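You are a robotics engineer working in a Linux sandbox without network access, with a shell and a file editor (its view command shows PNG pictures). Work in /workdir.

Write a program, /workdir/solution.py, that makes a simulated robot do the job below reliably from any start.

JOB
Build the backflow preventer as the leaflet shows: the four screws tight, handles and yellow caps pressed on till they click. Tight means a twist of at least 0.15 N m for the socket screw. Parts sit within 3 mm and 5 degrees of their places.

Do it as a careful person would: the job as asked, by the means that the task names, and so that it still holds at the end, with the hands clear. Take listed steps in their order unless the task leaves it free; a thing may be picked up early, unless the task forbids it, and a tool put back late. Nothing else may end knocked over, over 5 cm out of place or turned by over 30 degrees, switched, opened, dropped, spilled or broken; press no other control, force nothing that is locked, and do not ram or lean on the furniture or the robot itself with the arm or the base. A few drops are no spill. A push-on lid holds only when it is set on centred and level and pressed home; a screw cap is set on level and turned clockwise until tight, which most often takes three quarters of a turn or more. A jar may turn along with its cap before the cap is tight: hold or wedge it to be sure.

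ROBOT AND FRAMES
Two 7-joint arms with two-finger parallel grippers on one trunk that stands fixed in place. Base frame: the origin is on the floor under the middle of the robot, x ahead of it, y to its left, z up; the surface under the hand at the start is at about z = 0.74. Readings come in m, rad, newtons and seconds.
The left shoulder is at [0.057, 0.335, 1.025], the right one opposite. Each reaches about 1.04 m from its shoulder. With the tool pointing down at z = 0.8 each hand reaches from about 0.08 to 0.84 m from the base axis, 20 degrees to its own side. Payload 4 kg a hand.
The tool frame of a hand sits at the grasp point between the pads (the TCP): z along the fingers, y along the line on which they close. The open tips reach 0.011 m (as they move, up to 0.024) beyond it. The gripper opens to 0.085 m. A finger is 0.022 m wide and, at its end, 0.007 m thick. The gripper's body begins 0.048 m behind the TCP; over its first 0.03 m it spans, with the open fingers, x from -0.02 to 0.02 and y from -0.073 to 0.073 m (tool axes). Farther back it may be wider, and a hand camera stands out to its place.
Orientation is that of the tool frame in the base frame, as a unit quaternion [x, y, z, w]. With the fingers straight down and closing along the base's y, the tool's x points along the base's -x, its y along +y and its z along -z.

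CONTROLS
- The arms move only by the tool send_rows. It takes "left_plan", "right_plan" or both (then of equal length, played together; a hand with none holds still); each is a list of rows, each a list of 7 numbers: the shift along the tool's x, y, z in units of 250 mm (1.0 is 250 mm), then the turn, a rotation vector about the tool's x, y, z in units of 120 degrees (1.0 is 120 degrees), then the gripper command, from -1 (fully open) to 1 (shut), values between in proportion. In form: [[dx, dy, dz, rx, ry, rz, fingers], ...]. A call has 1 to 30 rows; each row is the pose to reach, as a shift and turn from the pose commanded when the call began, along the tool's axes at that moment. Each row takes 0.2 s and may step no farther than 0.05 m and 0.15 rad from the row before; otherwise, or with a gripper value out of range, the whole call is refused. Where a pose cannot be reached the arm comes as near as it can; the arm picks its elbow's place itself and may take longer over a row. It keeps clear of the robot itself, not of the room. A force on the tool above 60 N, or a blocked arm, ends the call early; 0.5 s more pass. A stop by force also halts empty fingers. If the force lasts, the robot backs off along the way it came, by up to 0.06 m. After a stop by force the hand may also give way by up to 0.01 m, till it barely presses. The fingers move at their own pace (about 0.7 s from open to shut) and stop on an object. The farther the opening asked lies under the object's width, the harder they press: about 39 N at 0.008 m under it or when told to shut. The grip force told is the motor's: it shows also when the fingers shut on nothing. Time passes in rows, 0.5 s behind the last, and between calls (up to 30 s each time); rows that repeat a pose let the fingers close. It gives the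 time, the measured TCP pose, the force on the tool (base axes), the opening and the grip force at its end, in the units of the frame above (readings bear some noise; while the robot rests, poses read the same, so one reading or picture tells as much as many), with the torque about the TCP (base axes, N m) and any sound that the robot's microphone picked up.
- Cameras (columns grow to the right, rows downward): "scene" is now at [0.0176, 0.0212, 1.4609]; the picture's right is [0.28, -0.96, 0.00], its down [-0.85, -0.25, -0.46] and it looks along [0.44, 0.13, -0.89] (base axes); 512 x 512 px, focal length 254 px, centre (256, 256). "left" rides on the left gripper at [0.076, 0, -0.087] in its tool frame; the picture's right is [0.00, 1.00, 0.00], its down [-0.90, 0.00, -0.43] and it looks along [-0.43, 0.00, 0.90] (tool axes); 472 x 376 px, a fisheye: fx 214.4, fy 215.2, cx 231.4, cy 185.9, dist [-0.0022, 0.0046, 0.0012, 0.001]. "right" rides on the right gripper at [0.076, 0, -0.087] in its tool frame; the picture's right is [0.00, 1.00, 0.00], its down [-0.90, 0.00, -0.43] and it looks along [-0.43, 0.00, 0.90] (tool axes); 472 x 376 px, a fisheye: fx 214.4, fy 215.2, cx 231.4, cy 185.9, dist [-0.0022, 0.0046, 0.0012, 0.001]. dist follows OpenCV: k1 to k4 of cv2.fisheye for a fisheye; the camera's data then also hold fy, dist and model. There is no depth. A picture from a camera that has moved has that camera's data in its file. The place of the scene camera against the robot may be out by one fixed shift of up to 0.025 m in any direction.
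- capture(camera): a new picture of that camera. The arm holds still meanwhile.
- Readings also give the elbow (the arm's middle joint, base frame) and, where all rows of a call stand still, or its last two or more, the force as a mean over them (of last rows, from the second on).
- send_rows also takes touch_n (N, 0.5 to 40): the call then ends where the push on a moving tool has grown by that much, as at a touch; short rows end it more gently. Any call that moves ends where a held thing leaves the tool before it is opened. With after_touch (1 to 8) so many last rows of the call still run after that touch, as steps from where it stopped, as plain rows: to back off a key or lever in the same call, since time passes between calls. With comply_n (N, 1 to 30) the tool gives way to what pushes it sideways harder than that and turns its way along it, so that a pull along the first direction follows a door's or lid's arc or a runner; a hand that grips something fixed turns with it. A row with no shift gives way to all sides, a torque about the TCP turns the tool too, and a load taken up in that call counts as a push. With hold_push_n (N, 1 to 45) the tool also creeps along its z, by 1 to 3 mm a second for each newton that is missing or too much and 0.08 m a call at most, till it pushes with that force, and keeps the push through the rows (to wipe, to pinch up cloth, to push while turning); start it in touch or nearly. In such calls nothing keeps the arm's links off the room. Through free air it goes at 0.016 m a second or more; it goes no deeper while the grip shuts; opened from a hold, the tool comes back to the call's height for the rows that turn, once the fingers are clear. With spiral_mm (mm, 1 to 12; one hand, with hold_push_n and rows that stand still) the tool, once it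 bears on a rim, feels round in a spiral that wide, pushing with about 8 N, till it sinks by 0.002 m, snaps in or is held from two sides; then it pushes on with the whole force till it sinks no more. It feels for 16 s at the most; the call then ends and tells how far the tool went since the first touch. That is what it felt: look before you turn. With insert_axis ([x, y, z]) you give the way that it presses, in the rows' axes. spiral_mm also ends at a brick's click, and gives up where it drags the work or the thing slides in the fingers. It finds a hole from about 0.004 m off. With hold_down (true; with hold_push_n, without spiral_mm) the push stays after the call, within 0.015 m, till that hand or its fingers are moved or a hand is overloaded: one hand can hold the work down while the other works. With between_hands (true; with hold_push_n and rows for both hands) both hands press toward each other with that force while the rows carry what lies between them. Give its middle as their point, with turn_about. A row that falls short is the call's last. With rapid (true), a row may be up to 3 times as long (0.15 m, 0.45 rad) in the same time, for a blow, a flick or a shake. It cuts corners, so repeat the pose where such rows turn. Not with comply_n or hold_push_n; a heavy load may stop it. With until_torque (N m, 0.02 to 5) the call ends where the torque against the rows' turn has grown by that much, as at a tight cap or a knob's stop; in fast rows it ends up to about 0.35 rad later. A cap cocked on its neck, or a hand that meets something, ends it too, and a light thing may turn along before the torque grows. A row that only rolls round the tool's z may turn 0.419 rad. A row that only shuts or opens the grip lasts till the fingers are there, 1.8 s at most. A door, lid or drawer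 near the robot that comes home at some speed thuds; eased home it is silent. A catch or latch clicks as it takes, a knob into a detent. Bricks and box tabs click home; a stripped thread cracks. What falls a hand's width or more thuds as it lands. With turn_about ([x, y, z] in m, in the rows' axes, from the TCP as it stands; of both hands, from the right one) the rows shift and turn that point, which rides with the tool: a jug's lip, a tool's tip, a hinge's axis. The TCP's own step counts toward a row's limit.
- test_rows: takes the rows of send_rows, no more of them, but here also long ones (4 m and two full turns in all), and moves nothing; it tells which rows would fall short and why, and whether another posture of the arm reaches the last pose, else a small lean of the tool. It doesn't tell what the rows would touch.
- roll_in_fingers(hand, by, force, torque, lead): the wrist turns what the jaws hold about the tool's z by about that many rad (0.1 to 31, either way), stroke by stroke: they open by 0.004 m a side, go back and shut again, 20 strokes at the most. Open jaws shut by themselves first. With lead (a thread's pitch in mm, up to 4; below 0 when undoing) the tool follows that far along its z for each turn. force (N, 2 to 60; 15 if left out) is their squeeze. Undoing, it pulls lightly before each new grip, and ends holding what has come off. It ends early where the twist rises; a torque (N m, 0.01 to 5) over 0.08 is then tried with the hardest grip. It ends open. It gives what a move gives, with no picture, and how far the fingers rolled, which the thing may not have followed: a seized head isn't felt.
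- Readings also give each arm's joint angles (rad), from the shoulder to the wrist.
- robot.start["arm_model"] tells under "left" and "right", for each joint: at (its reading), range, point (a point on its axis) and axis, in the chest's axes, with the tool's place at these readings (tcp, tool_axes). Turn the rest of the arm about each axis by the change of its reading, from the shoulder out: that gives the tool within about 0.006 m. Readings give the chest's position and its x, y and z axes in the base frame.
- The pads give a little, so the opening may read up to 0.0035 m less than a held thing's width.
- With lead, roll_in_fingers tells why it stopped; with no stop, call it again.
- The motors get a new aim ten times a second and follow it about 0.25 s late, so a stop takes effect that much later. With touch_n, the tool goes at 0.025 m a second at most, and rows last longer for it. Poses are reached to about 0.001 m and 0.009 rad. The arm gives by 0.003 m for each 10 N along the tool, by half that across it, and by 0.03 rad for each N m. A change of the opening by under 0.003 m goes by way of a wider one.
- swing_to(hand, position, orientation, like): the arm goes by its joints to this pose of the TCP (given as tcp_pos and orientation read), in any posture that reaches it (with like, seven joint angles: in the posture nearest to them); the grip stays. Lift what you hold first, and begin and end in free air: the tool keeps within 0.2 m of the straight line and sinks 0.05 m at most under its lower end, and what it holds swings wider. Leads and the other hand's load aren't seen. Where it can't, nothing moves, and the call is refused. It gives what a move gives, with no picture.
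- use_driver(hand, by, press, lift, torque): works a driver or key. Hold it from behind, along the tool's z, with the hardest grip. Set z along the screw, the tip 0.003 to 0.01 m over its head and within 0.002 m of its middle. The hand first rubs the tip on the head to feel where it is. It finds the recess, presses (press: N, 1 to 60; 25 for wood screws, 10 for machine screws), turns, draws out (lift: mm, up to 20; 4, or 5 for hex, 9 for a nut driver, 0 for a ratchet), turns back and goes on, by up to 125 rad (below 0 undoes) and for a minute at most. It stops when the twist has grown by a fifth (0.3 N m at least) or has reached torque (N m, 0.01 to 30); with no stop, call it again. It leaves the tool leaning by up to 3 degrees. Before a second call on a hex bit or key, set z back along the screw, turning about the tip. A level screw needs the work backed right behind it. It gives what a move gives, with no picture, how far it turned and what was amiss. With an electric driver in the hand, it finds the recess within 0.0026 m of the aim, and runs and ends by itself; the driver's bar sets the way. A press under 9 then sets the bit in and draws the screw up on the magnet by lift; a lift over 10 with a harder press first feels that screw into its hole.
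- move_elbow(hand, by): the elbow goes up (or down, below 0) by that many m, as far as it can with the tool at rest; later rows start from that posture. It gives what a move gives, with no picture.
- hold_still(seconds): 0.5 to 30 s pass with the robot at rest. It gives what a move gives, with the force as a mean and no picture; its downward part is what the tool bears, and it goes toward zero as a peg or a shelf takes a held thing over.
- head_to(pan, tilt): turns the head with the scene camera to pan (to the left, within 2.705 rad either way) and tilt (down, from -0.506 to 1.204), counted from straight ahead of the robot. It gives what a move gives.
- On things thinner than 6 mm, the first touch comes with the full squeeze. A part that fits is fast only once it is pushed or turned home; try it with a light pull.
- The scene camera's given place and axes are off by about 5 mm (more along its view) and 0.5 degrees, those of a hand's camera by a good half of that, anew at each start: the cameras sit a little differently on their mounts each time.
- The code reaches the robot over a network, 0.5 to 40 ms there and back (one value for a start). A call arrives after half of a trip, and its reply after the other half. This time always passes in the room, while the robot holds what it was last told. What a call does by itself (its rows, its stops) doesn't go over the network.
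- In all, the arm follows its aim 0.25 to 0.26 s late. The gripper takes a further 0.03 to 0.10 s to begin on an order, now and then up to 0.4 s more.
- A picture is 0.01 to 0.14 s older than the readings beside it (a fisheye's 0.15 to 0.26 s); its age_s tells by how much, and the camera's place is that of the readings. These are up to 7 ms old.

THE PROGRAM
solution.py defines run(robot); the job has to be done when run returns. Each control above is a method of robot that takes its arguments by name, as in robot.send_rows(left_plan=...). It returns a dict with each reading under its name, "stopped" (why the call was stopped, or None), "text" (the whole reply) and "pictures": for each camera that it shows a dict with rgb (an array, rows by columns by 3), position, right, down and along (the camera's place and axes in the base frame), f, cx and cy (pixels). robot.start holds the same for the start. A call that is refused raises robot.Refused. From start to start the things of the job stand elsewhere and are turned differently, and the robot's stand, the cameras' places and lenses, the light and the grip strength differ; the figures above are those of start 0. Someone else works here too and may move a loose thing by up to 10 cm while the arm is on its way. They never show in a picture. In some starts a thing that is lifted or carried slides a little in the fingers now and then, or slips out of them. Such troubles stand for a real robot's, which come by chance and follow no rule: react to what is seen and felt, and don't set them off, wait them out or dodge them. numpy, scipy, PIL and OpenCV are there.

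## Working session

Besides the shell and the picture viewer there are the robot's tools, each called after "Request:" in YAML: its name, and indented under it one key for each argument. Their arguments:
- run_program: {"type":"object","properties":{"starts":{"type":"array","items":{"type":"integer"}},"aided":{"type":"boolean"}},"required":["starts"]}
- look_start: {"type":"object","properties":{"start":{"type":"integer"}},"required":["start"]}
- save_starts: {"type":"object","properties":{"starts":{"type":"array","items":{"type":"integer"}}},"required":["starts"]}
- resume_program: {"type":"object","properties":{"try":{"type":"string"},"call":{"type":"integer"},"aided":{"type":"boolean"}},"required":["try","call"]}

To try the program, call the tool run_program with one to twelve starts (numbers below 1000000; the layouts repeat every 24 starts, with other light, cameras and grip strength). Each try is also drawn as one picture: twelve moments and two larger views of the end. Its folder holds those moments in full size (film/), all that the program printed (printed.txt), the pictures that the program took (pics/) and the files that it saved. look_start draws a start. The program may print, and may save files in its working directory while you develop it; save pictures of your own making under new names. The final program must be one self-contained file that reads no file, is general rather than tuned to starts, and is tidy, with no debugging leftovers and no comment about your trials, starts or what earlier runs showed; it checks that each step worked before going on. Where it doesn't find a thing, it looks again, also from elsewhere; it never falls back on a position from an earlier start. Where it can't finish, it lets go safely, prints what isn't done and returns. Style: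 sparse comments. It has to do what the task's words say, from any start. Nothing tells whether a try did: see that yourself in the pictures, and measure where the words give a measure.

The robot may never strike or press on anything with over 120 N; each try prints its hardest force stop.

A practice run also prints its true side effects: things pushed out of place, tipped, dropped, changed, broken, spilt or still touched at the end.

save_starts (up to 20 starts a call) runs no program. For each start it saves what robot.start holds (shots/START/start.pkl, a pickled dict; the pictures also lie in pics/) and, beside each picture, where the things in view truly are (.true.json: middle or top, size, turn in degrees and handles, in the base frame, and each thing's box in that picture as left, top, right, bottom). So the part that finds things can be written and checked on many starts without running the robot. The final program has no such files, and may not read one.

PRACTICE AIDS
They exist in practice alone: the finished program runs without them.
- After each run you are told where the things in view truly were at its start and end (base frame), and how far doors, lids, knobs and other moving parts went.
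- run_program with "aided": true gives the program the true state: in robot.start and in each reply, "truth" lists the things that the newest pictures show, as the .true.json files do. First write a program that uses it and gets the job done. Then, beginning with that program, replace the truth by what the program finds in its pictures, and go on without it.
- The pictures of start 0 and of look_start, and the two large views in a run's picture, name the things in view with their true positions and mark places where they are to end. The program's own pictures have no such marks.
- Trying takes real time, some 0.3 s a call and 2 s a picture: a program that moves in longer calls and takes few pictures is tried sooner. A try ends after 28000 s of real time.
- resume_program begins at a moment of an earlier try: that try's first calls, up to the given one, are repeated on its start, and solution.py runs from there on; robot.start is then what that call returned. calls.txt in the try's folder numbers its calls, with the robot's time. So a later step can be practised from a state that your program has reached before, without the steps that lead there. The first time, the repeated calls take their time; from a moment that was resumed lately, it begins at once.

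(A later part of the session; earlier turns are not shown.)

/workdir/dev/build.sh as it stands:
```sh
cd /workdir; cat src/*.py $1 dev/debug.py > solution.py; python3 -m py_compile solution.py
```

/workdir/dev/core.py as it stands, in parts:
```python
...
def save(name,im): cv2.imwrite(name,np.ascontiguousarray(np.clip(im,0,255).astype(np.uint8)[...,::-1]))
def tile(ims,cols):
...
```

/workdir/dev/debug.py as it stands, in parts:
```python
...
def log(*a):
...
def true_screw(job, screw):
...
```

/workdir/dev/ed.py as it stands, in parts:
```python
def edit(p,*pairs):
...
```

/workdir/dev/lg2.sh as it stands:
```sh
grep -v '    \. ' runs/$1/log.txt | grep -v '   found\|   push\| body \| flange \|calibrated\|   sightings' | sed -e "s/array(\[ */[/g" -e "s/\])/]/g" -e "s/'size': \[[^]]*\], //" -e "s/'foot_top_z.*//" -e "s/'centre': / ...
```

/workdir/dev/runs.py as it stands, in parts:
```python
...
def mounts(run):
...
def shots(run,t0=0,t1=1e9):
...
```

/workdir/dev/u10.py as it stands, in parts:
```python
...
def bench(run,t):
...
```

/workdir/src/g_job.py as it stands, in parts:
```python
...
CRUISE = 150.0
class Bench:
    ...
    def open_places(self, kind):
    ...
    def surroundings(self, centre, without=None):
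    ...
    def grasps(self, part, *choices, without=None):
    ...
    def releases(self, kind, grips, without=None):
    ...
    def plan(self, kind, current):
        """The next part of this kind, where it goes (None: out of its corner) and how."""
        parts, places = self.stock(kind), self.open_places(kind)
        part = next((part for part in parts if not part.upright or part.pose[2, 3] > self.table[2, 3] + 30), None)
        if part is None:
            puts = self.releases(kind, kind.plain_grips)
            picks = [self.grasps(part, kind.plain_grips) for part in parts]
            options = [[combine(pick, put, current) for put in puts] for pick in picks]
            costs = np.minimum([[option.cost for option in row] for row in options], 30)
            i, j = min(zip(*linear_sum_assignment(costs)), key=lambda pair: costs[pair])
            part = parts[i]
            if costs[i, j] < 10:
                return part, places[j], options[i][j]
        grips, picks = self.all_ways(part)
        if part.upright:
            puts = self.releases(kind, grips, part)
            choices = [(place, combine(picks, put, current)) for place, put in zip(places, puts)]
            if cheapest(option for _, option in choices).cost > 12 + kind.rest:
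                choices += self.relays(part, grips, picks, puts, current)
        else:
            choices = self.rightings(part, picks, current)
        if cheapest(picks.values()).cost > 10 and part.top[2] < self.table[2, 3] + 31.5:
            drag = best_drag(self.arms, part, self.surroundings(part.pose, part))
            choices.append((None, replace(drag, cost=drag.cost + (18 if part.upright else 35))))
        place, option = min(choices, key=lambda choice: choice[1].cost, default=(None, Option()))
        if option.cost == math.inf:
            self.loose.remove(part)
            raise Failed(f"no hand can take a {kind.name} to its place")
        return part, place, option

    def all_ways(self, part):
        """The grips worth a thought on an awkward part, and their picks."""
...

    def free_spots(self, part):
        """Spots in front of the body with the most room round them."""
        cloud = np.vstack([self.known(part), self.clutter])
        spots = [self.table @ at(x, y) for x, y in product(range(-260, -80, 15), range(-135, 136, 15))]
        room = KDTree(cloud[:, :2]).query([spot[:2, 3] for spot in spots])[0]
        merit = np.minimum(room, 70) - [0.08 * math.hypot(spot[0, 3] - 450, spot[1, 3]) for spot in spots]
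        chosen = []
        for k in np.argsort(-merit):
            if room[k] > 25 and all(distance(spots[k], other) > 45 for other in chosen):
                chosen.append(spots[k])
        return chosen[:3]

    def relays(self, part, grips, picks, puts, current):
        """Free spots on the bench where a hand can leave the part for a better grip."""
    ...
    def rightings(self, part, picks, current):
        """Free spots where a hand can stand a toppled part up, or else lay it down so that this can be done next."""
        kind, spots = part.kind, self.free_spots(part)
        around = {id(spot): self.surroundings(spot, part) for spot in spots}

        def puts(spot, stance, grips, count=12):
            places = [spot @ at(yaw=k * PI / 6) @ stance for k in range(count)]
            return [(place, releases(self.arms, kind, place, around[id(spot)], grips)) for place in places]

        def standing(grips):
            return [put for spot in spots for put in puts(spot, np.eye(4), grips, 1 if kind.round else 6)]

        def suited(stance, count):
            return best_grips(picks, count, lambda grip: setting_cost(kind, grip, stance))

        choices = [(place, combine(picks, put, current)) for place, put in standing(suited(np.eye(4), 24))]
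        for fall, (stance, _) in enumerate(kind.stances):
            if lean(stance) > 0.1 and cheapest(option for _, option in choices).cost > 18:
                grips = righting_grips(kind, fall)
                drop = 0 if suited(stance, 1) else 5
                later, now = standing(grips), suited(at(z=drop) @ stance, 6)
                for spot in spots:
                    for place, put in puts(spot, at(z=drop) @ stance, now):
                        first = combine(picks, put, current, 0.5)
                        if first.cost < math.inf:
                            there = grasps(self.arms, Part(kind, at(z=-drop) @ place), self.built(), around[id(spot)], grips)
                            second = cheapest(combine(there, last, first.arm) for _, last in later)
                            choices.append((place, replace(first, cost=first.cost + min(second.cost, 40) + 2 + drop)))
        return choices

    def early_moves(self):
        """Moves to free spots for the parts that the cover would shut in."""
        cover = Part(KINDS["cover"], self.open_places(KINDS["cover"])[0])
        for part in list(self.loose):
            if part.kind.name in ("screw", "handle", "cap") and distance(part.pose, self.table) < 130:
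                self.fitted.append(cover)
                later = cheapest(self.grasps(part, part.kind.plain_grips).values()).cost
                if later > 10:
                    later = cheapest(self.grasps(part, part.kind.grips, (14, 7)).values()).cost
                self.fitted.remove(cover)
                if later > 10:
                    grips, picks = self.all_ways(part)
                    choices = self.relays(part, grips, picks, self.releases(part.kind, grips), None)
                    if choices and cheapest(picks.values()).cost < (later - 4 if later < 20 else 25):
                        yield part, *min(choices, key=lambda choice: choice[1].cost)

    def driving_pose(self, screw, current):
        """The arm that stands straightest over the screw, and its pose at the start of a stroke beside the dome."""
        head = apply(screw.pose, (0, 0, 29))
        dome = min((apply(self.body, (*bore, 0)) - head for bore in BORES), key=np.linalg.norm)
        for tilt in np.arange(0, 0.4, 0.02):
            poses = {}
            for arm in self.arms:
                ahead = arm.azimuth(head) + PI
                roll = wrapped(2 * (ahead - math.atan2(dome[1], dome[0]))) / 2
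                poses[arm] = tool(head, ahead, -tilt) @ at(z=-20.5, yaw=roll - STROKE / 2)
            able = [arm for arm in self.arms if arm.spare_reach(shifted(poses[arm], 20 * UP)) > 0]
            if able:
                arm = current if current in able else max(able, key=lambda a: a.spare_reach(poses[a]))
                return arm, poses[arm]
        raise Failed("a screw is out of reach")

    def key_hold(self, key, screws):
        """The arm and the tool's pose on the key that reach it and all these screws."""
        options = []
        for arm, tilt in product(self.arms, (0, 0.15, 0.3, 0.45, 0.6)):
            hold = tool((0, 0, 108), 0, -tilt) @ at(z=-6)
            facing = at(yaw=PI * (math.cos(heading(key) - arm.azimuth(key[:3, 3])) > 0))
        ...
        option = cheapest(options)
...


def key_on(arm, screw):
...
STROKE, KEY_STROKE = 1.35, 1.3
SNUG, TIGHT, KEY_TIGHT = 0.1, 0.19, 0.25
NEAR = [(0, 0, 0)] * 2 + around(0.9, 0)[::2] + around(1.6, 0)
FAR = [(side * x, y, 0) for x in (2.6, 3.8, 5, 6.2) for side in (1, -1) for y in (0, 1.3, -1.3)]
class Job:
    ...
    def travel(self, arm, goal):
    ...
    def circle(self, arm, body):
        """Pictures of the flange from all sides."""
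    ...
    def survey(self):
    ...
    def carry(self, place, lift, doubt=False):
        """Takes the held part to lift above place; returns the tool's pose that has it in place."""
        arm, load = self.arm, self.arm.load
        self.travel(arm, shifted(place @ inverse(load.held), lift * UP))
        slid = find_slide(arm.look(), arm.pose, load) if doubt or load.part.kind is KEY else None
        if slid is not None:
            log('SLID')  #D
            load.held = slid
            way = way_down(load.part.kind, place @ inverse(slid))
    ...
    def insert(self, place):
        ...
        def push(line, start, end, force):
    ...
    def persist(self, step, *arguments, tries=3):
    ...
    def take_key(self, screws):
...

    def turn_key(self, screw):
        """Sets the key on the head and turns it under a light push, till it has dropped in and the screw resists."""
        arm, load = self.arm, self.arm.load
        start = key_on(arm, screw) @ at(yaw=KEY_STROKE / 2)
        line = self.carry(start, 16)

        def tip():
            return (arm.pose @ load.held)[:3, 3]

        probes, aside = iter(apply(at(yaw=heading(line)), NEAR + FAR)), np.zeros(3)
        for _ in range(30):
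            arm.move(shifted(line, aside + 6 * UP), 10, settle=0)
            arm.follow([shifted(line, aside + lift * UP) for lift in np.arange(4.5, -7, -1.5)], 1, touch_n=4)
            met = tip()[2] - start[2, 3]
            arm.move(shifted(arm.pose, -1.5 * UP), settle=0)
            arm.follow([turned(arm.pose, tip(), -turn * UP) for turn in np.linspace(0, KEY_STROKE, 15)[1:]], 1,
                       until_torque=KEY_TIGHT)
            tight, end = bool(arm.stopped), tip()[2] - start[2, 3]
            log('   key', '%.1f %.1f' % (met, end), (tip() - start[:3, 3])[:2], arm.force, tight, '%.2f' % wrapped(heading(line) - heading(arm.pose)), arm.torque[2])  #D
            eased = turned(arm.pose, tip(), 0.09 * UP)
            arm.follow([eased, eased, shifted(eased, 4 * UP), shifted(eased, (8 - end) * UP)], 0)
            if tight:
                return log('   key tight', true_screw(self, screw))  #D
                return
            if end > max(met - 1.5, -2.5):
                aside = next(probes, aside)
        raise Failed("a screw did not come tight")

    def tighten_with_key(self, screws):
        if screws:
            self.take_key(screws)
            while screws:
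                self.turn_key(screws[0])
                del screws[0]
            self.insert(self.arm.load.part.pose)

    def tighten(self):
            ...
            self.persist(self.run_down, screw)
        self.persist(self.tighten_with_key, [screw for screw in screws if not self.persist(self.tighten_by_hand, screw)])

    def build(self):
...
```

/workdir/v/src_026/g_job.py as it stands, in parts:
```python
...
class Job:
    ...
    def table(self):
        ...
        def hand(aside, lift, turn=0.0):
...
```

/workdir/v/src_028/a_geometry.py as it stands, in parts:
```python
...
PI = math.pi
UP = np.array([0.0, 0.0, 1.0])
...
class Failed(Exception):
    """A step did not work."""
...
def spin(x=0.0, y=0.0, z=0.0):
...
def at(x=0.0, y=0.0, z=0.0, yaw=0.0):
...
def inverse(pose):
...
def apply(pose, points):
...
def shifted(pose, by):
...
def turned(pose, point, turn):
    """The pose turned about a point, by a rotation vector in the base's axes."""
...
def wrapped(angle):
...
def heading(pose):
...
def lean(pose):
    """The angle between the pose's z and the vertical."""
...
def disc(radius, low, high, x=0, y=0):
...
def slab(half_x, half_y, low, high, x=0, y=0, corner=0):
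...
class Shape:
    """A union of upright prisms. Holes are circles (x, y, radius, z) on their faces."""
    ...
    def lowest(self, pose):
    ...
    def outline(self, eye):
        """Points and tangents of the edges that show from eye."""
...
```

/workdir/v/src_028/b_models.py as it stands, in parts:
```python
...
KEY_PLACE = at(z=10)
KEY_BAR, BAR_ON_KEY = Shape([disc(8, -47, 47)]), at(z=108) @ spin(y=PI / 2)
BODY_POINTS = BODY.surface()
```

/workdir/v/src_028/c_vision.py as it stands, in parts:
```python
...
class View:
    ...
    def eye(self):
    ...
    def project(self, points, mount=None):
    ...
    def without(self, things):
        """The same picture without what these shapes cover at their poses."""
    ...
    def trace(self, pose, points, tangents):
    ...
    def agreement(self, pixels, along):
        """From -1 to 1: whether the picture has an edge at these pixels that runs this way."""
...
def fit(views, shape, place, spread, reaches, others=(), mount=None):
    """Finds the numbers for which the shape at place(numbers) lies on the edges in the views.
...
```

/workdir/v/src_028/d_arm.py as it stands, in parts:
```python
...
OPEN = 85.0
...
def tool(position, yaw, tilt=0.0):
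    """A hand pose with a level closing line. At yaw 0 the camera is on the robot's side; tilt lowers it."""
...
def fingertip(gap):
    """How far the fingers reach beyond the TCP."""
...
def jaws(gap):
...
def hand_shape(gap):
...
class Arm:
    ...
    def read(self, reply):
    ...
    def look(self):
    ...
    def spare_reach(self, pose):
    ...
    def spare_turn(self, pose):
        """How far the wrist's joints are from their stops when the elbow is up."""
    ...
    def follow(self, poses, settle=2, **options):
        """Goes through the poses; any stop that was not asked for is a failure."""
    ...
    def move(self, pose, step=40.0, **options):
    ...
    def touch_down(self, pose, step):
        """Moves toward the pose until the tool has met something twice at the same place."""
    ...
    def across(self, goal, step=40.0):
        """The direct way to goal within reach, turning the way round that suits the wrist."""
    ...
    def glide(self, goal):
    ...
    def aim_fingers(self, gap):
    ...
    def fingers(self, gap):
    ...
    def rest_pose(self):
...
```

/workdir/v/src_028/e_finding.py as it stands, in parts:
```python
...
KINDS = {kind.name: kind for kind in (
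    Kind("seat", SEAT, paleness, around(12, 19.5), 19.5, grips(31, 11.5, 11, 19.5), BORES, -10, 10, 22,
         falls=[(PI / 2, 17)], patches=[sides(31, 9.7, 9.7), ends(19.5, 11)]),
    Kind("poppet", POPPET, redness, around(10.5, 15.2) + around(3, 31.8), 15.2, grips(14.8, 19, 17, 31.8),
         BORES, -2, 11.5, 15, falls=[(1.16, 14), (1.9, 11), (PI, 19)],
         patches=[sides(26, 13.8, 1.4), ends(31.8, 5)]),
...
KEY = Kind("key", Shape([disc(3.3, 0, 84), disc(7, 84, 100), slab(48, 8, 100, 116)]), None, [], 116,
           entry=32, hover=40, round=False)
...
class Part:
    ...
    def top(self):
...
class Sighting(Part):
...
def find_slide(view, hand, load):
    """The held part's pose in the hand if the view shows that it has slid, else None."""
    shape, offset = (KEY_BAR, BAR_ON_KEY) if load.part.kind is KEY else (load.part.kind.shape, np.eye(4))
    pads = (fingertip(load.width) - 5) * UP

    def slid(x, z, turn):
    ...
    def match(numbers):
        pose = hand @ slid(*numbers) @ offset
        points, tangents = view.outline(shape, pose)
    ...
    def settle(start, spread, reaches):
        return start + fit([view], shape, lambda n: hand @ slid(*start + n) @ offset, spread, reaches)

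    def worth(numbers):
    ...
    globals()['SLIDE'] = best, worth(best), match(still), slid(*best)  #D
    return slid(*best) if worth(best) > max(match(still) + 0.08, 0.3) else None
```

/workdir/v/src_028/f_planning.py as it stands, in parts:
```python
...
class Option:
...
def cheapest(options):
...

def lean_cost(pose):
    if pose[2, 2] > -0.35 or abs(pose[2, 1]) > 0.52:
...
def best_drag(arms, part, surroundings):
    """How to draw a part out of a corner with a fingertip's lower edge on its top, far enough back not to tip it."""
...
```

```bash
cd /workdir && cat > /tmp/e1.py <<'EOF'
import sys; sys.path.insert(0,'dev')
from ed import edit
edit('src/b_models.py',
 ('KEY_BAR, BAR_ON_KEY = Shape([disc(8, -47, 47)]), at(z=108) @ spin(y=PI / 2)',
  'KEY_BAR, BAR_ON_KEY = Shape([disc(8, -45.6, 45.6), disc(5.6, -48, 48)]), at(z=108) @ spin(y=PI / 2)\n'
  'KEY_PROFILE = Shape([disc(3.3, 0, 84), disc(7, 84, 100), slab(47, 0.1, 100, 116)])'))
edit('src/e_finding.py',
 ('''    shape, offset = (KEY_BAR, BAR_ON_KEY) if load.part.kind is KEY else (load.part.kind.shape, np.eye(4))
    pads = (fingertip(load.width) - 5) * UP
''','''    shape, pads = load.part.kind.shape, (fingertip(load.width) - 5) * UP
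'''),
 ('pose = hand @ slid(*numbers) @ offset','pose = hand @ slid(*numbers)'),
 ('lambda n: hand @ slid(*start + n) @ offset, spread','lambda n: hand @ slid(*start + n), spread'),
 ('''    return slid(*best) if worth(best) > max(match(still) + 0.08, 0.3) else None
''','''    return slid(*best) if worth(best) > max(match(still) + 0.08, 0.3) else None


def find_key(view, hand, held):
    """The key's pose in the hand, from a view across its bar."""
    def place(numbers):
        return hand @ shifted(turned(held, np.zeros(3), (0, numbers[2], 0)), (numbers[0], 0, numbers[1]))

    points, tangents = view.outline(KEY_PROFILE, hand @ held)
    shifts = np.array(list(product(np.arange(-30, 30.1, 1.2), np.arange(-12, 12.1, 1.2))))
    best = (0.2, None)
    for turn in np.arange(-0.5, 0.51, 0.02):
        pose = place((0, 0, turn))
        trials = apply(pose, points) + (shifts @ hand[:3, [0, 2]].T)[:, None]
        match = view.agreement(*view.trace(np.eye(4), trials, tangents @ pose[:3, :3].T)).mean(1)
        if match.max() > best[0]:
            best = match.max(), np.array([*shifts[match.argmax()], turn])
    if best[1] is None:
        raise Failed("the key does not show in the hand")
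    numbers = best[1] + fit([view], KEY_PROFILE, lambda n: place(best[1] + n), [2, 2, 0.04], (2, 1.5, 1.5))
    log('   key seen', '%.2f' % best[0], best[1] * (1, 1, 57.3), numbers * (1, 1, 57.3))  #D
    return inverse(hand) @ place(numbers)
'''))
edit('src/g_job.py',
 ('''            hold = tool((0, 0, 108), 0, -tilt) @ at(z=-6)''','''            hold = tool((0, 0, 108), 0, -tilt)'''),
 ('''        arm, load = self.arm, self.arm.load
        self.travel(arm, shifted(place @ inverse(load.held), lift * UP))
        slid = find_slide(arm.look(), arm.pose, load) if doubt or load.part.kind is KEY else None
''','''        arm, load = self.arm, self.arm.load
        if doubt and load.part.kind is KEY:
            self.sight_key()
        self.travel(arm, shifted(place @ inverse(load.held), lift * UP))
        slid = find_slide(arm.look(), arm.pose, load) if doubt and load.part.kind is not KEY else None
'''),
 ('''    def turn_key(self, screw):
        """Sets the key on the head and turns it under a light push, till it has dropped in and the screw resists."""
        arm, load = self.arm, self.arm.load
        start = key_on(arm, screw) @ at(yaw=KEY_STROKE / 2)
        line = self.carry(start, 16)

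        def tip():
            return (arm.pose @ load.held)[:3, 3]

        probes, aside = iter(apply(at(yaw=heading(line)), NEAR + FAR)), np.zeros(3)
        for _ in range(30):
            arm.move(shifted(line, aside + 6 * UP), 10, settle=0)
            arm.follow([shifted(line, aside + lift * UP) for lift in np.arange(4.5, -7, -1.5)], 1, touch_n=4)
            met = tip()[2] - start[2, 3]
            arm.move(shifted(arm.pose, -1.5 * UP), settle=0)
            arm.follow([turned(arm.pose, tip(), -turn * UP) for turn in np.linspace(0, KEY_STROKE, 15)[1:]], 1,
                       until_torque=KEY_TIGHT)
            tight, end = bool(arm.stopped), tip()[2] - start[2, 3]
            log('   key', '%.1f %.1f' % (met, end), (tip() - start[:3, 3])[:2], arm.force, tight, '%.2f' % wrapped(heading(line) - heading(arm.pose)), arm.torque[2])  #D
            eased = turned(arm.pose, tip(), 0.09 * UP)
            arm.follow([eased, eased, shifted(eased, 4 * UP), shifted(eased, (8 - end) * UP)], 0)
            if tight:
                return log('   key tight', true_screw(self, screw))  #D
                return
            if end > max(met - 1.5, -2.5):
                aside = next(probes, aside)
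        raise Failed("a screw did not come tight")
''','''    def sight_key(self):
        """Shows the held key to the other hand's camera, to find how it lies in the fingers."""
        arm, load = self.arm, self.arm.load
        other = next(other for other in self.arms if other is not arm)
        station = at(480, 0, self.bench.table[2, 3] + CRUISE, PI - 0.15 * arm.sign)
        self.travel(arm, station @ inverse(load.held))
        other.aim_fingers(OPEN)
        other.glide(station @ tool((0, 110 * arm.sign, 25), arm.sign * PI / 2, -1.2))
        view = other.look().without([(Shape(jaws(arm.gap)), arm.pose)])
        other.glide(other.rest_pose())
        load.held = find_key(view, arm.pose, load.held)

    def key_stroke(self, line, head):
        """Sets the key on the head and turns it under a light push. Tells whether it dropped in and the screw
        resisted; None if the head was not felt."""
        arm, held = self.arm, self.arm.load.held

        def tip():
            return (arm.pose @ held)[:3, 3]

        arm.move(shifted(line, (tip()[2] - head) * UP), 10, settle=0)
        arm.touch_down(shifted(line, -8 * UP), 1.5)
        met = tip()[2] - head
        if not -6 < met < 2.5:
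            log('   key missed', '%.1f' % met, arm.force)  #D
            return None
        arm.move(shifted(arm.pose, -1.2 * UP), settle=0)
        arm.follow([turned(arm.pose, tip(), -turn * UP) for turn in np.linspace(0, KEY_STROKE, 15)[1:]], 1,
                   until_torque=KEY_TIGHT)
        resisted, end = bool(arm.stopped), tip()[2] - head
        log('   key', '%.1f %.1f' % (met, end), (tip() - (line @ held)[:3, 3])[:2], arm.force, resisted, '%.2f' % wrapped(heading(line) - heading(arm.pose)), arm.torque[2])  #D
        eased = turned(arm.pose, tip(), 0.09 * UP)
        arm.follow([eased, eased, shifted(eased, 4 * UP), shifted(eased, (7 - end) * UP)], 0)
        return resisted and end < -2

    def turn_key(self, screw):
        start = key_on(self.arm, screw) @ at(yaw=KEY_STROKE / 2)
        for doubt, probes in ((False, NEAR[:4]), (True, NEAR[:6]), (True, NEAR), (True, NEAR)):
            line = self.carry(start, 18, doubt)
            for aside in apply(at(yaw=heading(line)), probes):
                tight = self.key_stroke(shifted(line, aside), start[2, 3])
                if tight:
                    return log('   key tight', true_screw(self, screw))  #D
                    return
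                if tight is None:
                    break
        raise Failed("a screw did not come tight")
'''),
 ('''        if screws:
            self.take_key(screws)
            while screws:
                self.turn_key(screws[0])
                del screws[0]
            self.insert(self.arm.load.part.pose)
''','''        self.take_key(screws)
        for screw in screws:
            self.turn_key(screw)
        self.insert(self.arm.load.part.pose)
'''),
 ('''        self.persist(self.tighten_with_key, [screw for screw in screws if not self.persist(self.tighten_by_hand, screw)])
''','''        if not all(self.persist(self.tighten_by_hand, screw) for screw in screws):
            self.persist(self.tighten_with_key, screws)
'''))
EOF
python3 /tmp/e1.py && bash dev/build.sh && python3 dev/undef.py; cat dev/t23.py | head -30; cat dev/t31.py | head -40
```

```text
unused local may_be_near 135 there
unused local outline 167 z
unused local errors 385 moved
unused local errors 385 camera
unused local ratchet 610 k
UNDEF top 907 self
UNDEF top 907 points
UNDEF top 907 highest
unused local propose 1021 turns
unused local find_lying 1095 stance
unused local find_lying 1095 turns
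unused local clearances 1190 gaps
unused local best_drag 1331 x
unused local best_drag 1331 y
unused local find_exactly 1458 reach
unused local plan 1498 pick
unused local all_ways 1528 good
unused local circle 1716 ahead
attr? name [871, 1150, 1772, 1940, 1950]
attr? x [391]
attr? as_rotvec [446, 531]
attr? falls [850]
attr? norm [944, 84, 150, 495, 518]
attr? clicks [1090, 1960, 1431, 1896]
attr? kind [1293, 1874, 1949, 1090, 1129]
attr? examined [1791]
attr? part [1868, 1874, 1129, 1150, 1882]
attr? print [2158]
attr? capture [2187, 2193, 490, 1728]
attr? vertices [162]
attr? svd [235]
attr? send_rows [536]
attr? swing_to [627]
attr? places [1393, 1388, 1056]
attr? grasp [1812, 2052, 1811, 1927, 1306]
attr? width [1836, 1922, 2064, 1263, 1832]
attr? rest [1838, 849, 1515, 849, 1838]
attr? entry [1906, 1905]
attr? as_matrix [41, 473]
attr? hold_still [621, 1902]
attr? move_elbow [633]
attr? plain [847, 1533]
attr? patches [856, 914]
attr? query [1539, 1421, 1428]
attr? margin [1832, 2054, 1950, 1822]
attr? flush [2171, 2169]
attr? colour [867, 868, 868]
attr? hover [1297, 1917, 1875]
attr? head_to [1727]
attr? format_exc [2185]
attr? leave [1841]
attr? as_quat [628]
attr? weight [1442, 1471, 1471]
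unused global _
from data import *
C=pickle.load(open('v/cal24.pkl','rb'))
NAMES={'check seat':'seat','check poppet':'poppet','cover gasket':'gasket','domed cover':'cover','socket screw':'screw','wing handle':'handle','test cap':'cap'}
import data
class R:
    def __init__(s,st): s.start=st
def truejob(s):
    if not os.path.exists(f'v/T{s}.pkl'): pickle.dump(load(s)[3],open(f'v/T{s}.pkl','wb'))
    T=pickle.load(open(f'v/T{s}.pkl','rb')); b,MM,lf=C[s][:3]; b=b.copy(); b[2,3]=800
    J=Bench(Job(R(pickle.load(open(f'shots/{s}/start.pkl','rb')))).arms,b,lf); J.arm=None
    for t in T:
        if t['name'] in NAMES:
            k=KINDS[NAMES[t['name']]]; p=Part(k,at(t['centre'][0]*1000,t['centre'][1]*1000,740+k.rest,heading(b) if k.round else np.radians(t['yaw']+90)))
            if not any(distance(p.pose,q.pose)<5 for q in J.loose): J.loose.append(p)
    return J
from core import *
def stream(p):
    f=open(p,'rb')
    while True:
        try: yield pickle.load(f)
        except EOFError: return
if __name__=='__main__':
  a=cv2.imread('v/a.png')[...,::-1]
  caps=[r for n,k,r in stream('runs/025_start1/calls.pkl') if n=='capture' and k['camera']=='left']
  c7=[r for n,k,r in stream('runs/025_start7/calls.pkl') if n=='capture'][-1]
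  p=caps[-6]['pictures']['left']['rgb']; q=list(c7['pictures'].values())[0]['rgb']
  save('v/b.png',np.vstack([a,tile([cv2.resize(p[130:330,130:330],(400,400),interpolation=cv2.INTER_CUBIC),cv2.resize(q[100:300,130:330],(400,400),interpolation=cv2.INTER_CUBIC)],2)]))
```

```bash
cd /workdir && sed -i 's/arm.move(shifted(arm.pose, -1.2 \* UP), settle=0)/arm.move(shifted(arm.pose, -1.5 * UP), settle=0)/' src/g_job.py && bash dev/build.sh && cat dev/core.py | head -30 && cat > dev/k2.py <<'EOF'
from w2 import *
B=survey('028_start44')
for arm,other in (B.arms,B.arms[::-1]):
    station = at(480, 0, 740 + CRUISE, PI - 0.15 * arm.sign)
    hold=tool((0,0,108),0,0)
    print('holder',arm.side,arm.spare_reach(station@hold),arm.spare_turn(station@hold), (station@hold)[:3,0])
    goal=station @ tool((0, 110 * arm.sign, 25), arm.sign * PI / 2, -1.2)
    print(goal.round(2))
    other.pose=other.rest_pose()
    for p in other.across(goal): print(p[:3,3].round(),'%.0f %.2f low %.0f'%(other.spare_reach(p),other.spare_turn(p),hand_shape(85).lowest(p)), 'xmax %.0f'%apply(p,hand_shape(85).hull)[:,0].max())
import glob
for r in sorted(glob.glob('runs/028_*'))+sorted(glob.glob('runs/027_*')):
    b,_=mounts(r[5:]); print(r[5:],b[:2,3].round(),round(np.degrees(heading(b))),end=' | ')
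EOF
export OMP_NUM_THREADS=1 OPENBLAS_NUM_THREADS=1; timeout 550 python3 dev/k2.py
```

```text
import glob,pickle,time,json,sys
for _f in sorted(glob.glob('/workdir/src/*.py')): exec(compile(open(_f).read(),_f,'exec'),globals())
np.set_printoptions(precision=2,suppress=True,linewidth=170)
def save(name,im): cv2.imwrite(name,np.ascontiguousarray(np.clip(im,0,255).astype(np.uint8)[...,::-1]))
def tile(ims,cols):
    h=max(i.shape[0] for i in ims); w=max(i.shape[1] for i in ims)
    W=np.zeros((h*((len(ims)+cols-1)//cols),w*cols,3),np.uint8)
    for k,i in enumerate(ims):
        if i.ndim==2: i=np.dstack([i]*3)
        W[k//cols*h:k//cols*h+i.shape[0],k%cols*w:k%cols*w+i.shape[1]]=np.clip(i,0,255)
    return W
def crop(view,shape,pose,size=200,pad=1.35,others=(),dots=True,gamma=1.0):
    pts=view.project(apply(pose,shape.surface(5))); c=(pts.min(0)+pts.max(0))/2; h=max((pts.max(0)-pts.min(0)).max()/2*pad,8)
    u=np.linspace(-h,h,size); im=view.sample(np.dstack(np.meshgrid(u,u))+c); im=np.ascontiguousarray((255*(np.clip(im,0,255)/255)**gamma).astype(np.uint8))
    if dots:
        for p in view.project(apply(pose,view.outline(shape,pose,others)[0])): 
            q=((p-c)/h+1)/2*(size-1); cv2.circle(im,(int(round(q[0])),int(round(q[1]))),0,(255,0,255),-1)
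    return im
def label(im,t):
    im=np.ascontiguousarray(np.clip(im,0,255).astype(np.uint8)); cv2.putText(im,t,(2,11),0,0.38,(255,255,255),3); cv2.putText(im,t,(2,11),0,0.38,(200,0,0),1); return im
VERB=[0]
def log(*a):
    if VERB[0]: print(*a)
holder left 132.26744906223053 2.091256670248339 [ 0.99 -0.15 -0.  ]
[[   0.05    0.99    0.14  463.56]
 [   0.36   -0.15    0.92 -108.76]
 [   0.93    0.     -0.36  915.  ]
 [   0.      0.      0.      1.  ]]
[ 403. -555.  996.] 47 2.18 low 984 xmax 490
[ 407. -530.  991.] 22 1.97 low 979 xmax 491
[ 410. -506.  987.] 0 1.77 low 974 xmax 491
[ 430. -489.  982.] 0 1.59 low 969 xmax 505
[ 448. -470.  978.] 0 1.41 low 964 xmax 515
[ 462. -449.  973.] 0 1.25 low 959 xmax 522
[ 472. -426.  969.] 0 1.11 low 954 xmax 526
[ 478. -402.  964.] 0 1.01 low 949 xmax 525
[ 480. -376.  960.] 0 0.98 low 945 xmax 520
[ 476. -349.  955.] 0 1.03 low 940 xmax 512
[ 468. -320.  951.] 0 1.11 low 935 xmax 507
[ 465. -292.  946.] 0 0.88 low 931 xmax 508
[ 460. -264.  942.] 0 0.69 low 926 xmax 506
[ 451. -234.  937.] 0 0.52 low 922 xmax 500
[ 450. -208.  933.] 12 0.41 low 918 xmax 503
[ 454. -183.  928.] 32 0.33 low 913 xmax 512
[ 457. -158.  924.] 56 0.29 low 909 xmax 520
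[ 460. -134.  919.] 82 0.27 low 903 xmax 528
[ 464. -109.  915.] 111 0.27 low 892 xmax 536
holder right 132.5145776722918 2.0926120719324723 [ 0.99  0.15 -0.  ]
[[  0.05  -0.99   0.14 463.56]
 [ -0.36  -0.15  -0.92 108.76]
 [  0.93   0.    -0.36 915.  ]
 [  0.     0.     0.     1.  ]]
[403. 555. 996.] 46 2.18 low 984 xmax 490
[407. 530. 991.] 22 1.97 low 979 xmax 491
[410. 506. 987.] 0 1.77 low 974 xmax 491
[431. 489. 982.] 0 1.59 low 969 xmax 505
[448. 470. 978.] 0 1.41 low 964 xmax 516
[462. 449. 973.] 0 1.25 low 959 xmax 522
[473. 426. 969.] 0 1.10 low 954 xmax 526
[479. 402. 964.] 0 1.01 low 949 xmax 526
[480. 376. 960.] 0 0.98 low 945 xmax 520
[477. 349. 955.] 0 1.02 low 940 xmax 512
[468. 320. 951.] 0 1.12 low 935 xmax 508
[465. 292. 946.] 0 0.88 low 931 xmax 508
[460. 264. 942.] 0 0.69 low 926 xmax 506
[451. 234. 937.] 0 0.52 low 922 xmax 500
[450. 208. 933.] 12 0.41 low 918 xmax 503
[454. 183. 928.] 32 0.33 low 913 xmax 512
[457. 158. 924.] 56 0.29 low 909 xmax 520
[460. 134. 919.] 82 0.27 low 903 xmax 528
[464. 109. 915.] 111 0.27 low 892 xmax 536
028_start36 [645.  90.] 0 | 028_start37 [595.  40.] 0 | 028_start38 [595. -10.] 0 | 028_start39 [545. -10.] 0 | 028_start40 [645. 140.] 0 | 028_start41 [545.  90.] 0 | 028_start42 [595.  90.] 0 | 028_start43 [595.  40.] 0 | 028_start44 [645.  90.] 0 | 028_start45 [495.  40.] 0 | 028_start46 [675. 166.] 45 | 028_start47 [675. 166.] 45 | 027_start0 [495. 140.] 0 | 027_start1 [545.  90.] 0 | 027_start10 [495.  40.] 0 | 027_start11 [695. 140.] 0 | 027_start2 [745. -10.] 0 | 027_start3 [595.  90.] 0 | 027_start4 [545.  90.] 0 | 027_start5 [595. -60.] 0 | 027_start6 [495.  90.] 0 | 027_start7 [595. 140.] 0 | 027_start8 [545.  40.] 0 | 027_start9 [595. -60.] 0 | 
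```

```bash
cd /workdir && sed -i 's/other.glide(station @ tool((0, 110 \* arm.sign, 25), arm.sign \* PI \/ 2, -1.2))/other.glide(station @ tool((0, 110 * arm.sign, 110), -arm.sign * PI \/ 2, 0.9))/; s/station = at(480, 0, self.bench.table\[2, 3\] + CRUISE, PI - 0.15 \* arm.sign)/station = at(480, 0, self.bench.table[2, 3] + CRUISE, PI)/' src/g_job.py && sed -i 's/tool((0, 110 \* arm.sign, 25), arm.sign \* PI \/ 2, -1.2)/tool((0, 110 * arm.sign, 110), -arm.sign * PI \/ 2, 0.9)/; s/PI - 0.15 \* arm.sign/PI/; /^import glob/,$d' dev/k2.py && bash dev/build.sh && timeout 550 python3 dev/k2.py | head -24
```

```text
holder left 132.26744906223053 2.091256670248339 [ 1. -0. -0.]
[[  -0.     -1.      0.    480.  ]
 [  -0.62    0.      0.78 -110.  ]
 [  -0.78    0.     -0.62 1000.  ]
 [   0.      0.      0.      1.  ]]
[ 407. -541. 1000.] 81 2.30 low 988 xmax 504
[ 413. -502. 1000.] 91 2.09 low 987 xmax 517
[ 420. -462. 1000.] 103 1.92 low 987 xmax 527
[ 427. -423. 1000.] 114 1.79 low 986 xmax 536
[ 433. -384. 1000.] 126 1.71 low 986 xmax 549
[ 440. -345. 1000.] 136 1.69 low 985 xmax 558
[ 447. -306. 1000.] 144 1.72 low 985 xmax 563
[ 453. -267. 1000.] 151 1.81 low 985 xmax 563
[ 460. -228. 1000.] 156 1.95 low 985 xmax 560
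[ 467. -188. 1000.] 158 2.13 low 984 xmax 554
[ 473. -149. 1000.] 160 2.19 low 984 xmax 556
[ 480. -110. 1000.] 160 2.21 low 976 xmax 558
holder right 132.5145776722918 2.0926120719324723 [ 1. -0. -0.]
[[   0.      1.     -0.    480.  ]
 [   0.62   -0.     -0.78  110.  ]
 [  -0.78    0.     -0.62 1000.  ]
 [   0.      0.      0.      1.  ]]
[ 407.  541. 1000.] 81 2.30 low 988 xmax 504
[ 413.  502. 1000.] 91 2.09 low 987 xmax 517
```

```bash
cd /workdir && cat > dev/k3.py <<'EOF'
from w2 import *
B=survey(sys.argv[1])
bi=inverse(B.body)
for p in B.loose: print(p.kind.name,(bi@p.pose)[:3,3].round())
lf=apply(bi,B.leaflet); print('leaflet foot',lf[lf[:,2]<-55].mean(0), lf[lf[:,2]<-55][[0,-1]])
cover = Part(KINDS["cover"], B.open_places(KINDS["cover"])[0])
for part in list(B.loose):
    q=(bi@part.pose)[:3,3]
    if part.kind.name in ("screw", "handle", "cap") and q[0]>0:
        t=time.time()
        now=cheapest(B.grasps(part, part.kind.plain_grips).values()).cost
        now2=cheapest(B.grasps(part, part.kind.grips,(14,7)).values()).cost
        B.fitted.append(cover)
        later = cheapest(B.grasps(part, part.kind.plain_grips).values()).cost
        later2 = cheapest(B.grasps(part, part.kind.grips, (14, 7)).values()).cost
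        drag=best_drag(B.arms, part, B.surroundings(part.pose, part))
        B.fitted.remove(cover)
        drag0=best_drag(B.arms, part, B.surroundings(part.pose, part))
        print(part.kind.name,q.round(),'now %.1f %.1f later %.1f %.1f drag %.1f now %.1f'%(now,now2,later,later2,drag.cost,drag0.cost),time.time()-t)
EOF
timeout 550 python3 dev/k3.py 028_start44; bash dev/lg2.sh 028_start44 170 | tail -32
```

```text
gasket [-119.  203.  -42.]
cap [  29. -102.  -60.]
poppet [-77.  69. -60.]
cap [  -2. -238.  -60.]
seat [-299.  161.  -60.]
seat [-259. -153.  -60.]
cap [ 39.  27. -60.]
screw [-49. -61. -60.]
poppet [-201. -184.  -60.]
key in its block [ -3. 218. -60.]
handle [-270.  -21.  -60.]
handle [-185.  -17.  -60.]
cover [-206.  223.  -60.]
screw [-95.  12. -60.]
screw [ -21. -272.  -60.]
screw [  23. -206.  -60.]
leaflet foot [118.3  -2.4 -60. ] [[  34.65 -287.9   -60.  ]
 [ 201.94  283.1   -60.  ]]
cap [  29. -102.  -60.] now inf inf later inf inf drag 7.0 now 7.0 70.10641050338745
cap [ 39.  27. -60.] now 5.3 5.0 later inf 7.2 drag inf now inf 89.77469038963318
screw [  23. -206.  -60.] now 0.1 0.0 later 0.1 0.0 drag 40.2 now 40.2 9.928800344467163
1887.0 SIGHTING cap 0.17 [539.1 250.47 747.8 ] [0. 0. 1.] @2978
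1887.0 TROUBLE no hand can take a cap to its place @3036
1967.5 SIGHTING cap 0.58 [673.62 -11.77 747.8 ] [0. 0. 1.] @3178
 flat 0.89/142 [673.7 -11.9 747.8] 1.00 
 prop 0.67/279 [645.7 -0.4 806.5] 1.00 
 prop 0.72/142 [673.9 -11.4 748.2] 1.00 
 prop 0.72/142 [673.9 -11.5 748.1] 1.00 
 prop 0.71/144 [674. -11.6 747.8] 1.00
2031.0 EXAMINED cap 4 ([673.74, -11.91, 747.8 ], [0., 0., 1.]) TRUE {[0.674, -0.012, 0.748], 'yaw': -54.0, 'tilt': 0, 
2031.0 SIGHTING cap 0.29 [528.3 262.49 747.39] [-0.14 -0.99 0. ] @3263
2031.0 SIGHTING cap 0.17 [524.79 247.63 747.39] [-0.02 1. 0. ] @3263
2031.0 TROUBLE no hand can take a cap to its place @3328
2111.4 SIGHTING cap 0.58 [673.31 -12.26 747.8 ] [0. 0. 1.] @3458
 flat 0.91/140 [673.9 -11.9 747.8] 1.00 
 prop 0.74/144 [674. -11.5 748.3] 1.00 
 prop 0.67/283 [645.5 -0.4 805.1] 0.99 
 prop 0.74/140 [673.9 -11.9 747.3] 1.00 
 prop 0.73/145 [674. -12. 747.4] 1.00
2172.0 EXAMINED cap 4 ([673.88, -11.89, 747.8 ], [0., 0., 1.]) TRUE {[0.674, -0.012, 0.748], 'yaw': -54.0, 'tilt': 0, 
2172.0 SIGHTING cap 0.30 [528.81 263.17 747.39] [ 0.03 -1. 0. ] @3561
2172.0 SIGHTING cap 0.18 [535.04 248.17 747.39] [ 0.03 -1. 0. ] @3561
2172.0 TROUBLE no hand can take a cap to its place @3621
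2253.1 SIGHTING cap 0.57 [673.32 -12.03 747.8 ] [0. 0. 1.] @3770
 flat 0.91/141 [673.6 -12. 747.8] 1.00 
 prop 0.74/154 [673.9 -11.6 748.1] 1.00 
 prop 0.74/151 [673.9 -11.7 748. ] 1.00 
 prop 0.74/146 [673.8 -12.1 747.4] 1.00 
 prop 0.73/151 [673.9 -11.6 748.1] 1.00
2315.3 EXAMINED cap 4 ([673.57, -12.04, 747.8 ], [0., 0., 1.]) TRUE {[0.674, -0.012, 0.748], 'yaw': -54.0, 'tilt': 0, 
2315.3 SIGHTING cap 0.27 [528.6 262.97 747.39] [ 0.03 -1. 0. ] @3881
2315.3 SIGHTING cap 0.21 [528.45 249.11 747.39] [0.12 0.99 0. ] @3881
2315.3 TROUBLE no hand can take a cap to its place @3953
```

```bash
cd /workdir && cat > dev/k4.py <<'EOF'
from w2 import *
run=sys.argv[1]; B=survey(run); b,V=shots(run,0,B.t0)
ims=[]
for v in V[3:8]+V[8:9]:
    im=np.ascontiguousarray(v.rgb.astype(np.uint8))
    lf=B.leaflet[B.leaflet[:,2]<743]
    for p in v.project(lf): cv2.circle(im,tuple(int(x) for x in p),1,(255,0,255),-1)
    ims.append(im)
save('v/a.png',tile(ims,3))
EOF
timeout 550 python3 dev/k4.py 028_start44
```

```text
(no output)
```

View /workdir/v/a.png

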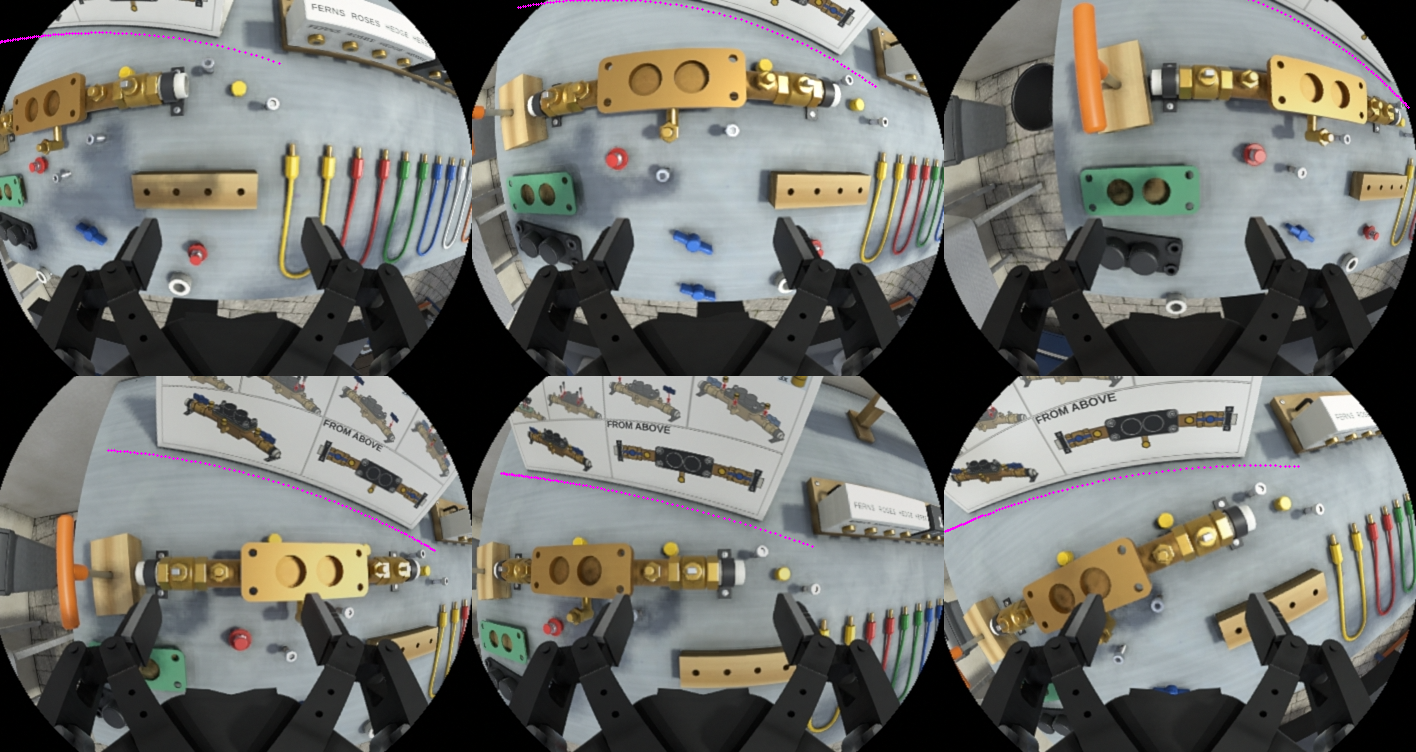

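```bash
cd /workdir && cat > /tmp/e2.py <<'EOF'
import sys; sys.path.insert(0,'dev')
from ed import edit
s=open('src/g_job.py').read()
a=s.index('    def early_moves(self):'); b=s.index('    def driving_pose(self')
s=s[:a]+'''    def later_cost(self, part):
        """How hard a part would be to take from where it is, once the cover and the handles are on."""
        finished = copy(self)
        finished.fitted = [Part(KINDS[name], place) for name in ("cover", "handle")[:1 + part.kind.clicks]
                           for place in self.open_places(KINDS[name])]
        cost = cheapest(finished.grasps(part, part.kind.plain_grips).values()).cost
        return cost if cost <= 10 else cheapest(finished.grasps(part, part.kind.grips, (14, 7)).values()).cost

    def early_moves(self):
        """Moves to free spots for the parts that the work would shut in."""
        body, checked = KDTree(apply(self.body, BODY_POINTS)), []
        for _ in range(20):
            part = next((part for part in self.loose if part not in checked and body.query(part.middle)[0] < 70
                         and part.kind.name in ("screw", "handle", "cap")), None)
            if part is None:
                return
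            checked.append(part)
            later = self.later_cost(part)
            log('   later', part.kind.name, (inverse(self.body) @ part.pose)[:3, 3], later)  #D
            if later > 10:
                grips, picks = self.all_ways(part)
                choices = self.drags(part, picks) if later > 20 else []
                if cheapest(picks.values()).cost < (later - 4 if later < 20 else 25):
                    choices += self.relays(part, grips, picks, self.releases(part.kind, grips), None)
                place, option = best_choice(choices)
                if option.cost < math.inf:
                    yield part, place, option

'''+s[b:]
open('src/g_job.py','w').write(s)
edit('src/g_job.py',
('''        if cheapest(picks.values()).cost > 10 and part.top[2] < self.table[2, 3] + 31.5:
            drag = best_drag(self.arms, part, self.surroundings(part.pose, part))
            choices.append((None, replace(drag, cost=drag.cost + (18 if part.upright else 35))))
        place, option = min(choices, key=lambda choice: choice[1].cost, default=(None, Option()))
''','''        place, option = best_choice(choices + self.drags(part, picks))
'''),
('''    def free_spots(self, part):''','''    def drags(self, part, picks):
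        """The way to draw a low part out of its corner, if it is hard to take there."""
        if cheapest(picks.values()).cost <= 10 or part.top[2] > self.table[2, 3] + 31.5:
            return []
        drag = best_drag(self.arms, part, self.surroundings(part.pose, part))
        return [(None, replace(drag, cost=drag.cost + (18 if part.upright else 35)))]

    def free_spots(self, part):'''),
('if cheapest(option for _, option in choices).cost > 12 + kind.rest:','if best_choice(choices)[1].cost > 12 + kind.rest:'),
('if lean(stance) > 0.1 and cheapest(option for _, option in choices).cost > 18:','if lean(stance) > 0.1 and best_choice(choices)[1].cost > 18:'))
edit('src/f_planning.py',
('''def lean_cost(pose):''','''def best_choice(choices):
    """The cheapest of these pairs of a place and an option."""
    return min(choices, key=lambda choice: choice[1].cost, default=(None, Option()))


def lean_cost(pose):'''))
EOF
python3 /tmp/e2.py && bash dev/build.sh && cat > dev/k5.py <<'EOF'
from w2 import *
VERB[0]=1
for run in sys.argv[1:]:
    B=survey(run); bi=inverse(B.body); t=time.time(); print('==',run,flush=True)
    for part,place,o in B.early_moves():
        print('MOVE',part.kind.name,(bi@part.pose)[:3,3].round(),None if place is None else (bi@place)[:3,3].round(),o.arm.side,'%.1f'%o.cost,'tilt %.2f'%lean(o.grasp),flush=True)
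        B.loose.remove(part)
        if place is None: place=shifted(part.pose,0.8*(o.release-o.grasp)[:3,3])
        B.loose.append(Part(part.kind,place,True))
    print('time %.0f'%(time.time()-t),flush=True)
EOF
export OMP_NUM_THREADS=1 OPENBLAS_NUM_THREADS=1; (timeout 560 python3 dev/k5.py 028_start44 > o1.txt 2>&1 &) ; timeout 560 python3 dev/k5.py 028_start36 028_start37 028_start38 028_start39 028_start40 > o2.txt 2>&1; cat o1.txt o2.txt
```

```text
== 028_start44
   later cap [  28.99 -101.92  -60.  ] inf
MOVE cap [  29. -102.  -60.] None right 25.0 tilt 0.50
== 028_start36
   later cap [ -38.56 -113.13  -60.  ] 1.6961472575617653
time 1
== 028_start37
   later screw [-95.24  54.58 -60.  ] 0.005174010165357145
   later screw [-83.42 102.82 -60.  ] 0.006977901254762031
   later handle [ -31.56 -225.94  -60.  ] 0.448154386988842
time 1
== 028_start38
   later cap [-92.49 -51.03 -60.  ] 0.006818947063789693
   later screw [ -68.63 -149.94  -60.  ] 0.026102381181749835
   later screw [-53.3   59.55 -60.  ] 0.0009754732100648589
   later handle [-47.29 102.66 -60.  ] 0.3527497247801867
time 4
== 028_start39
   later screw [-91.6   21.35 -60.  ] 0.0313048194641675
time 1
== 028_start40
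   later cap [-67.94 -84.18 -60.  ] 0.03534398064406474
   later cap [-53.38  81.75 -60.  ] 0.01840669896623983
time 1
```

```bash
cd /workdir && export OMP_NUM_THREADS=1 OPENBLAS_NUM_THREADS=1; timeout 560 python3 dev/k5.py 028_start41 028_start42 028_start43 028_start45 028_start46 028_start47 027_start{0,1,2,3,4,5,6,7,8,9,10,11} > o2.txt 2>&1; cat o1.txt; grep -v 'later.* 0\.[0-9]*$' o2.txt
```

```text
== 028_start44
   later cap [  28.99 -101.92  -60.  ] inf
MOVE cap [  29. -102.  -60.] None right 25.0 tilt 0.50
   later cap [  -1.56 -238.44  -60.  ] 0.011899822805601534
   later cap [ 39.44  27.16 -60.  ] 7.1697788402729135
   later screw [-48.64 -60.63 -60.  ] 0.020047298463802043
   later screw [-94.78  11.94 -60.  ] 0.01902804880545723
   later screw [  23.24 -206.2   -60.  ] 0.07103059982961268
   later cap [ 47.64 -83.24 -60.  ] 1.9477264261935487
time 47
== 028_start41
   later handle [-61.54  -3.11 -60.  ] 6.8323803474687566
time 3
== 028_start42
time 3
== 028_start43
   later cap [-26.87 -64.31 -60.  ] 3.2987297921194636
time 11
== 028_start45
   later handle [  54.52 -104.75  -60.  ] 2.6065629164256907
time 10
== 028_start46
time 1
== 028_start47
   later screw [-35.72 -96.03 -60.  ] 1.0591417044500722
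time 0
== 027_start0
   later cap [-61.24 -13.88 -60.  ] 3.292123782274051
time 5
== 027_start1
time 1
== 027_start2
   later screw [ -51.4  -117.63  -60.  ] 2.450175100321231
   later cap [-39.35  21.99 -60.  ] inf
MOVE cap [-39.  22. -60.] None right 27.3 tilt 1.12
   later screw [ 43.37 -57.46 -60.  ] inf
MOVE screw [ 43. -57. -60.] [-260.   60.  -60.] right 9.7 tilt 0.25
time 44
== 027_start3
time 4
== 027_start4
time 1
== 027_start5
   later cap [ 36.49 -57.07 -60.  ] 4.2936656583622375
time 8
== 027_start6
time 2
== 027_start7
time 3
== 027_start8
   later cap [-45.2  -21.85 -60.  ] 24.597605697417404
MOVE cap [-45. -22. -60.] None right 25.1 tilt 0.50
   later handle [-67.25 143.48 -60.  ] 7.503071781383914
   later cap [-45.19 -48.25 -60.  ] 9.154321279031436
time 47
== 027_start9
   later cap [-36.04 -15.66 -60.  ] inf
MOVE cap [-36. -16. -60.] None left 33.4 tilt 0.80
time 58
== 027_start10
   later handle [-43.49 -98.38 -60.  ] 3.8090481339389006
   later handle [-29.47  88.2  -60.  ] inf
MOVE handle [-29.  88. -60.] None right 26.6 tilt 0.97
time 31
== 027_start11
time 2
```

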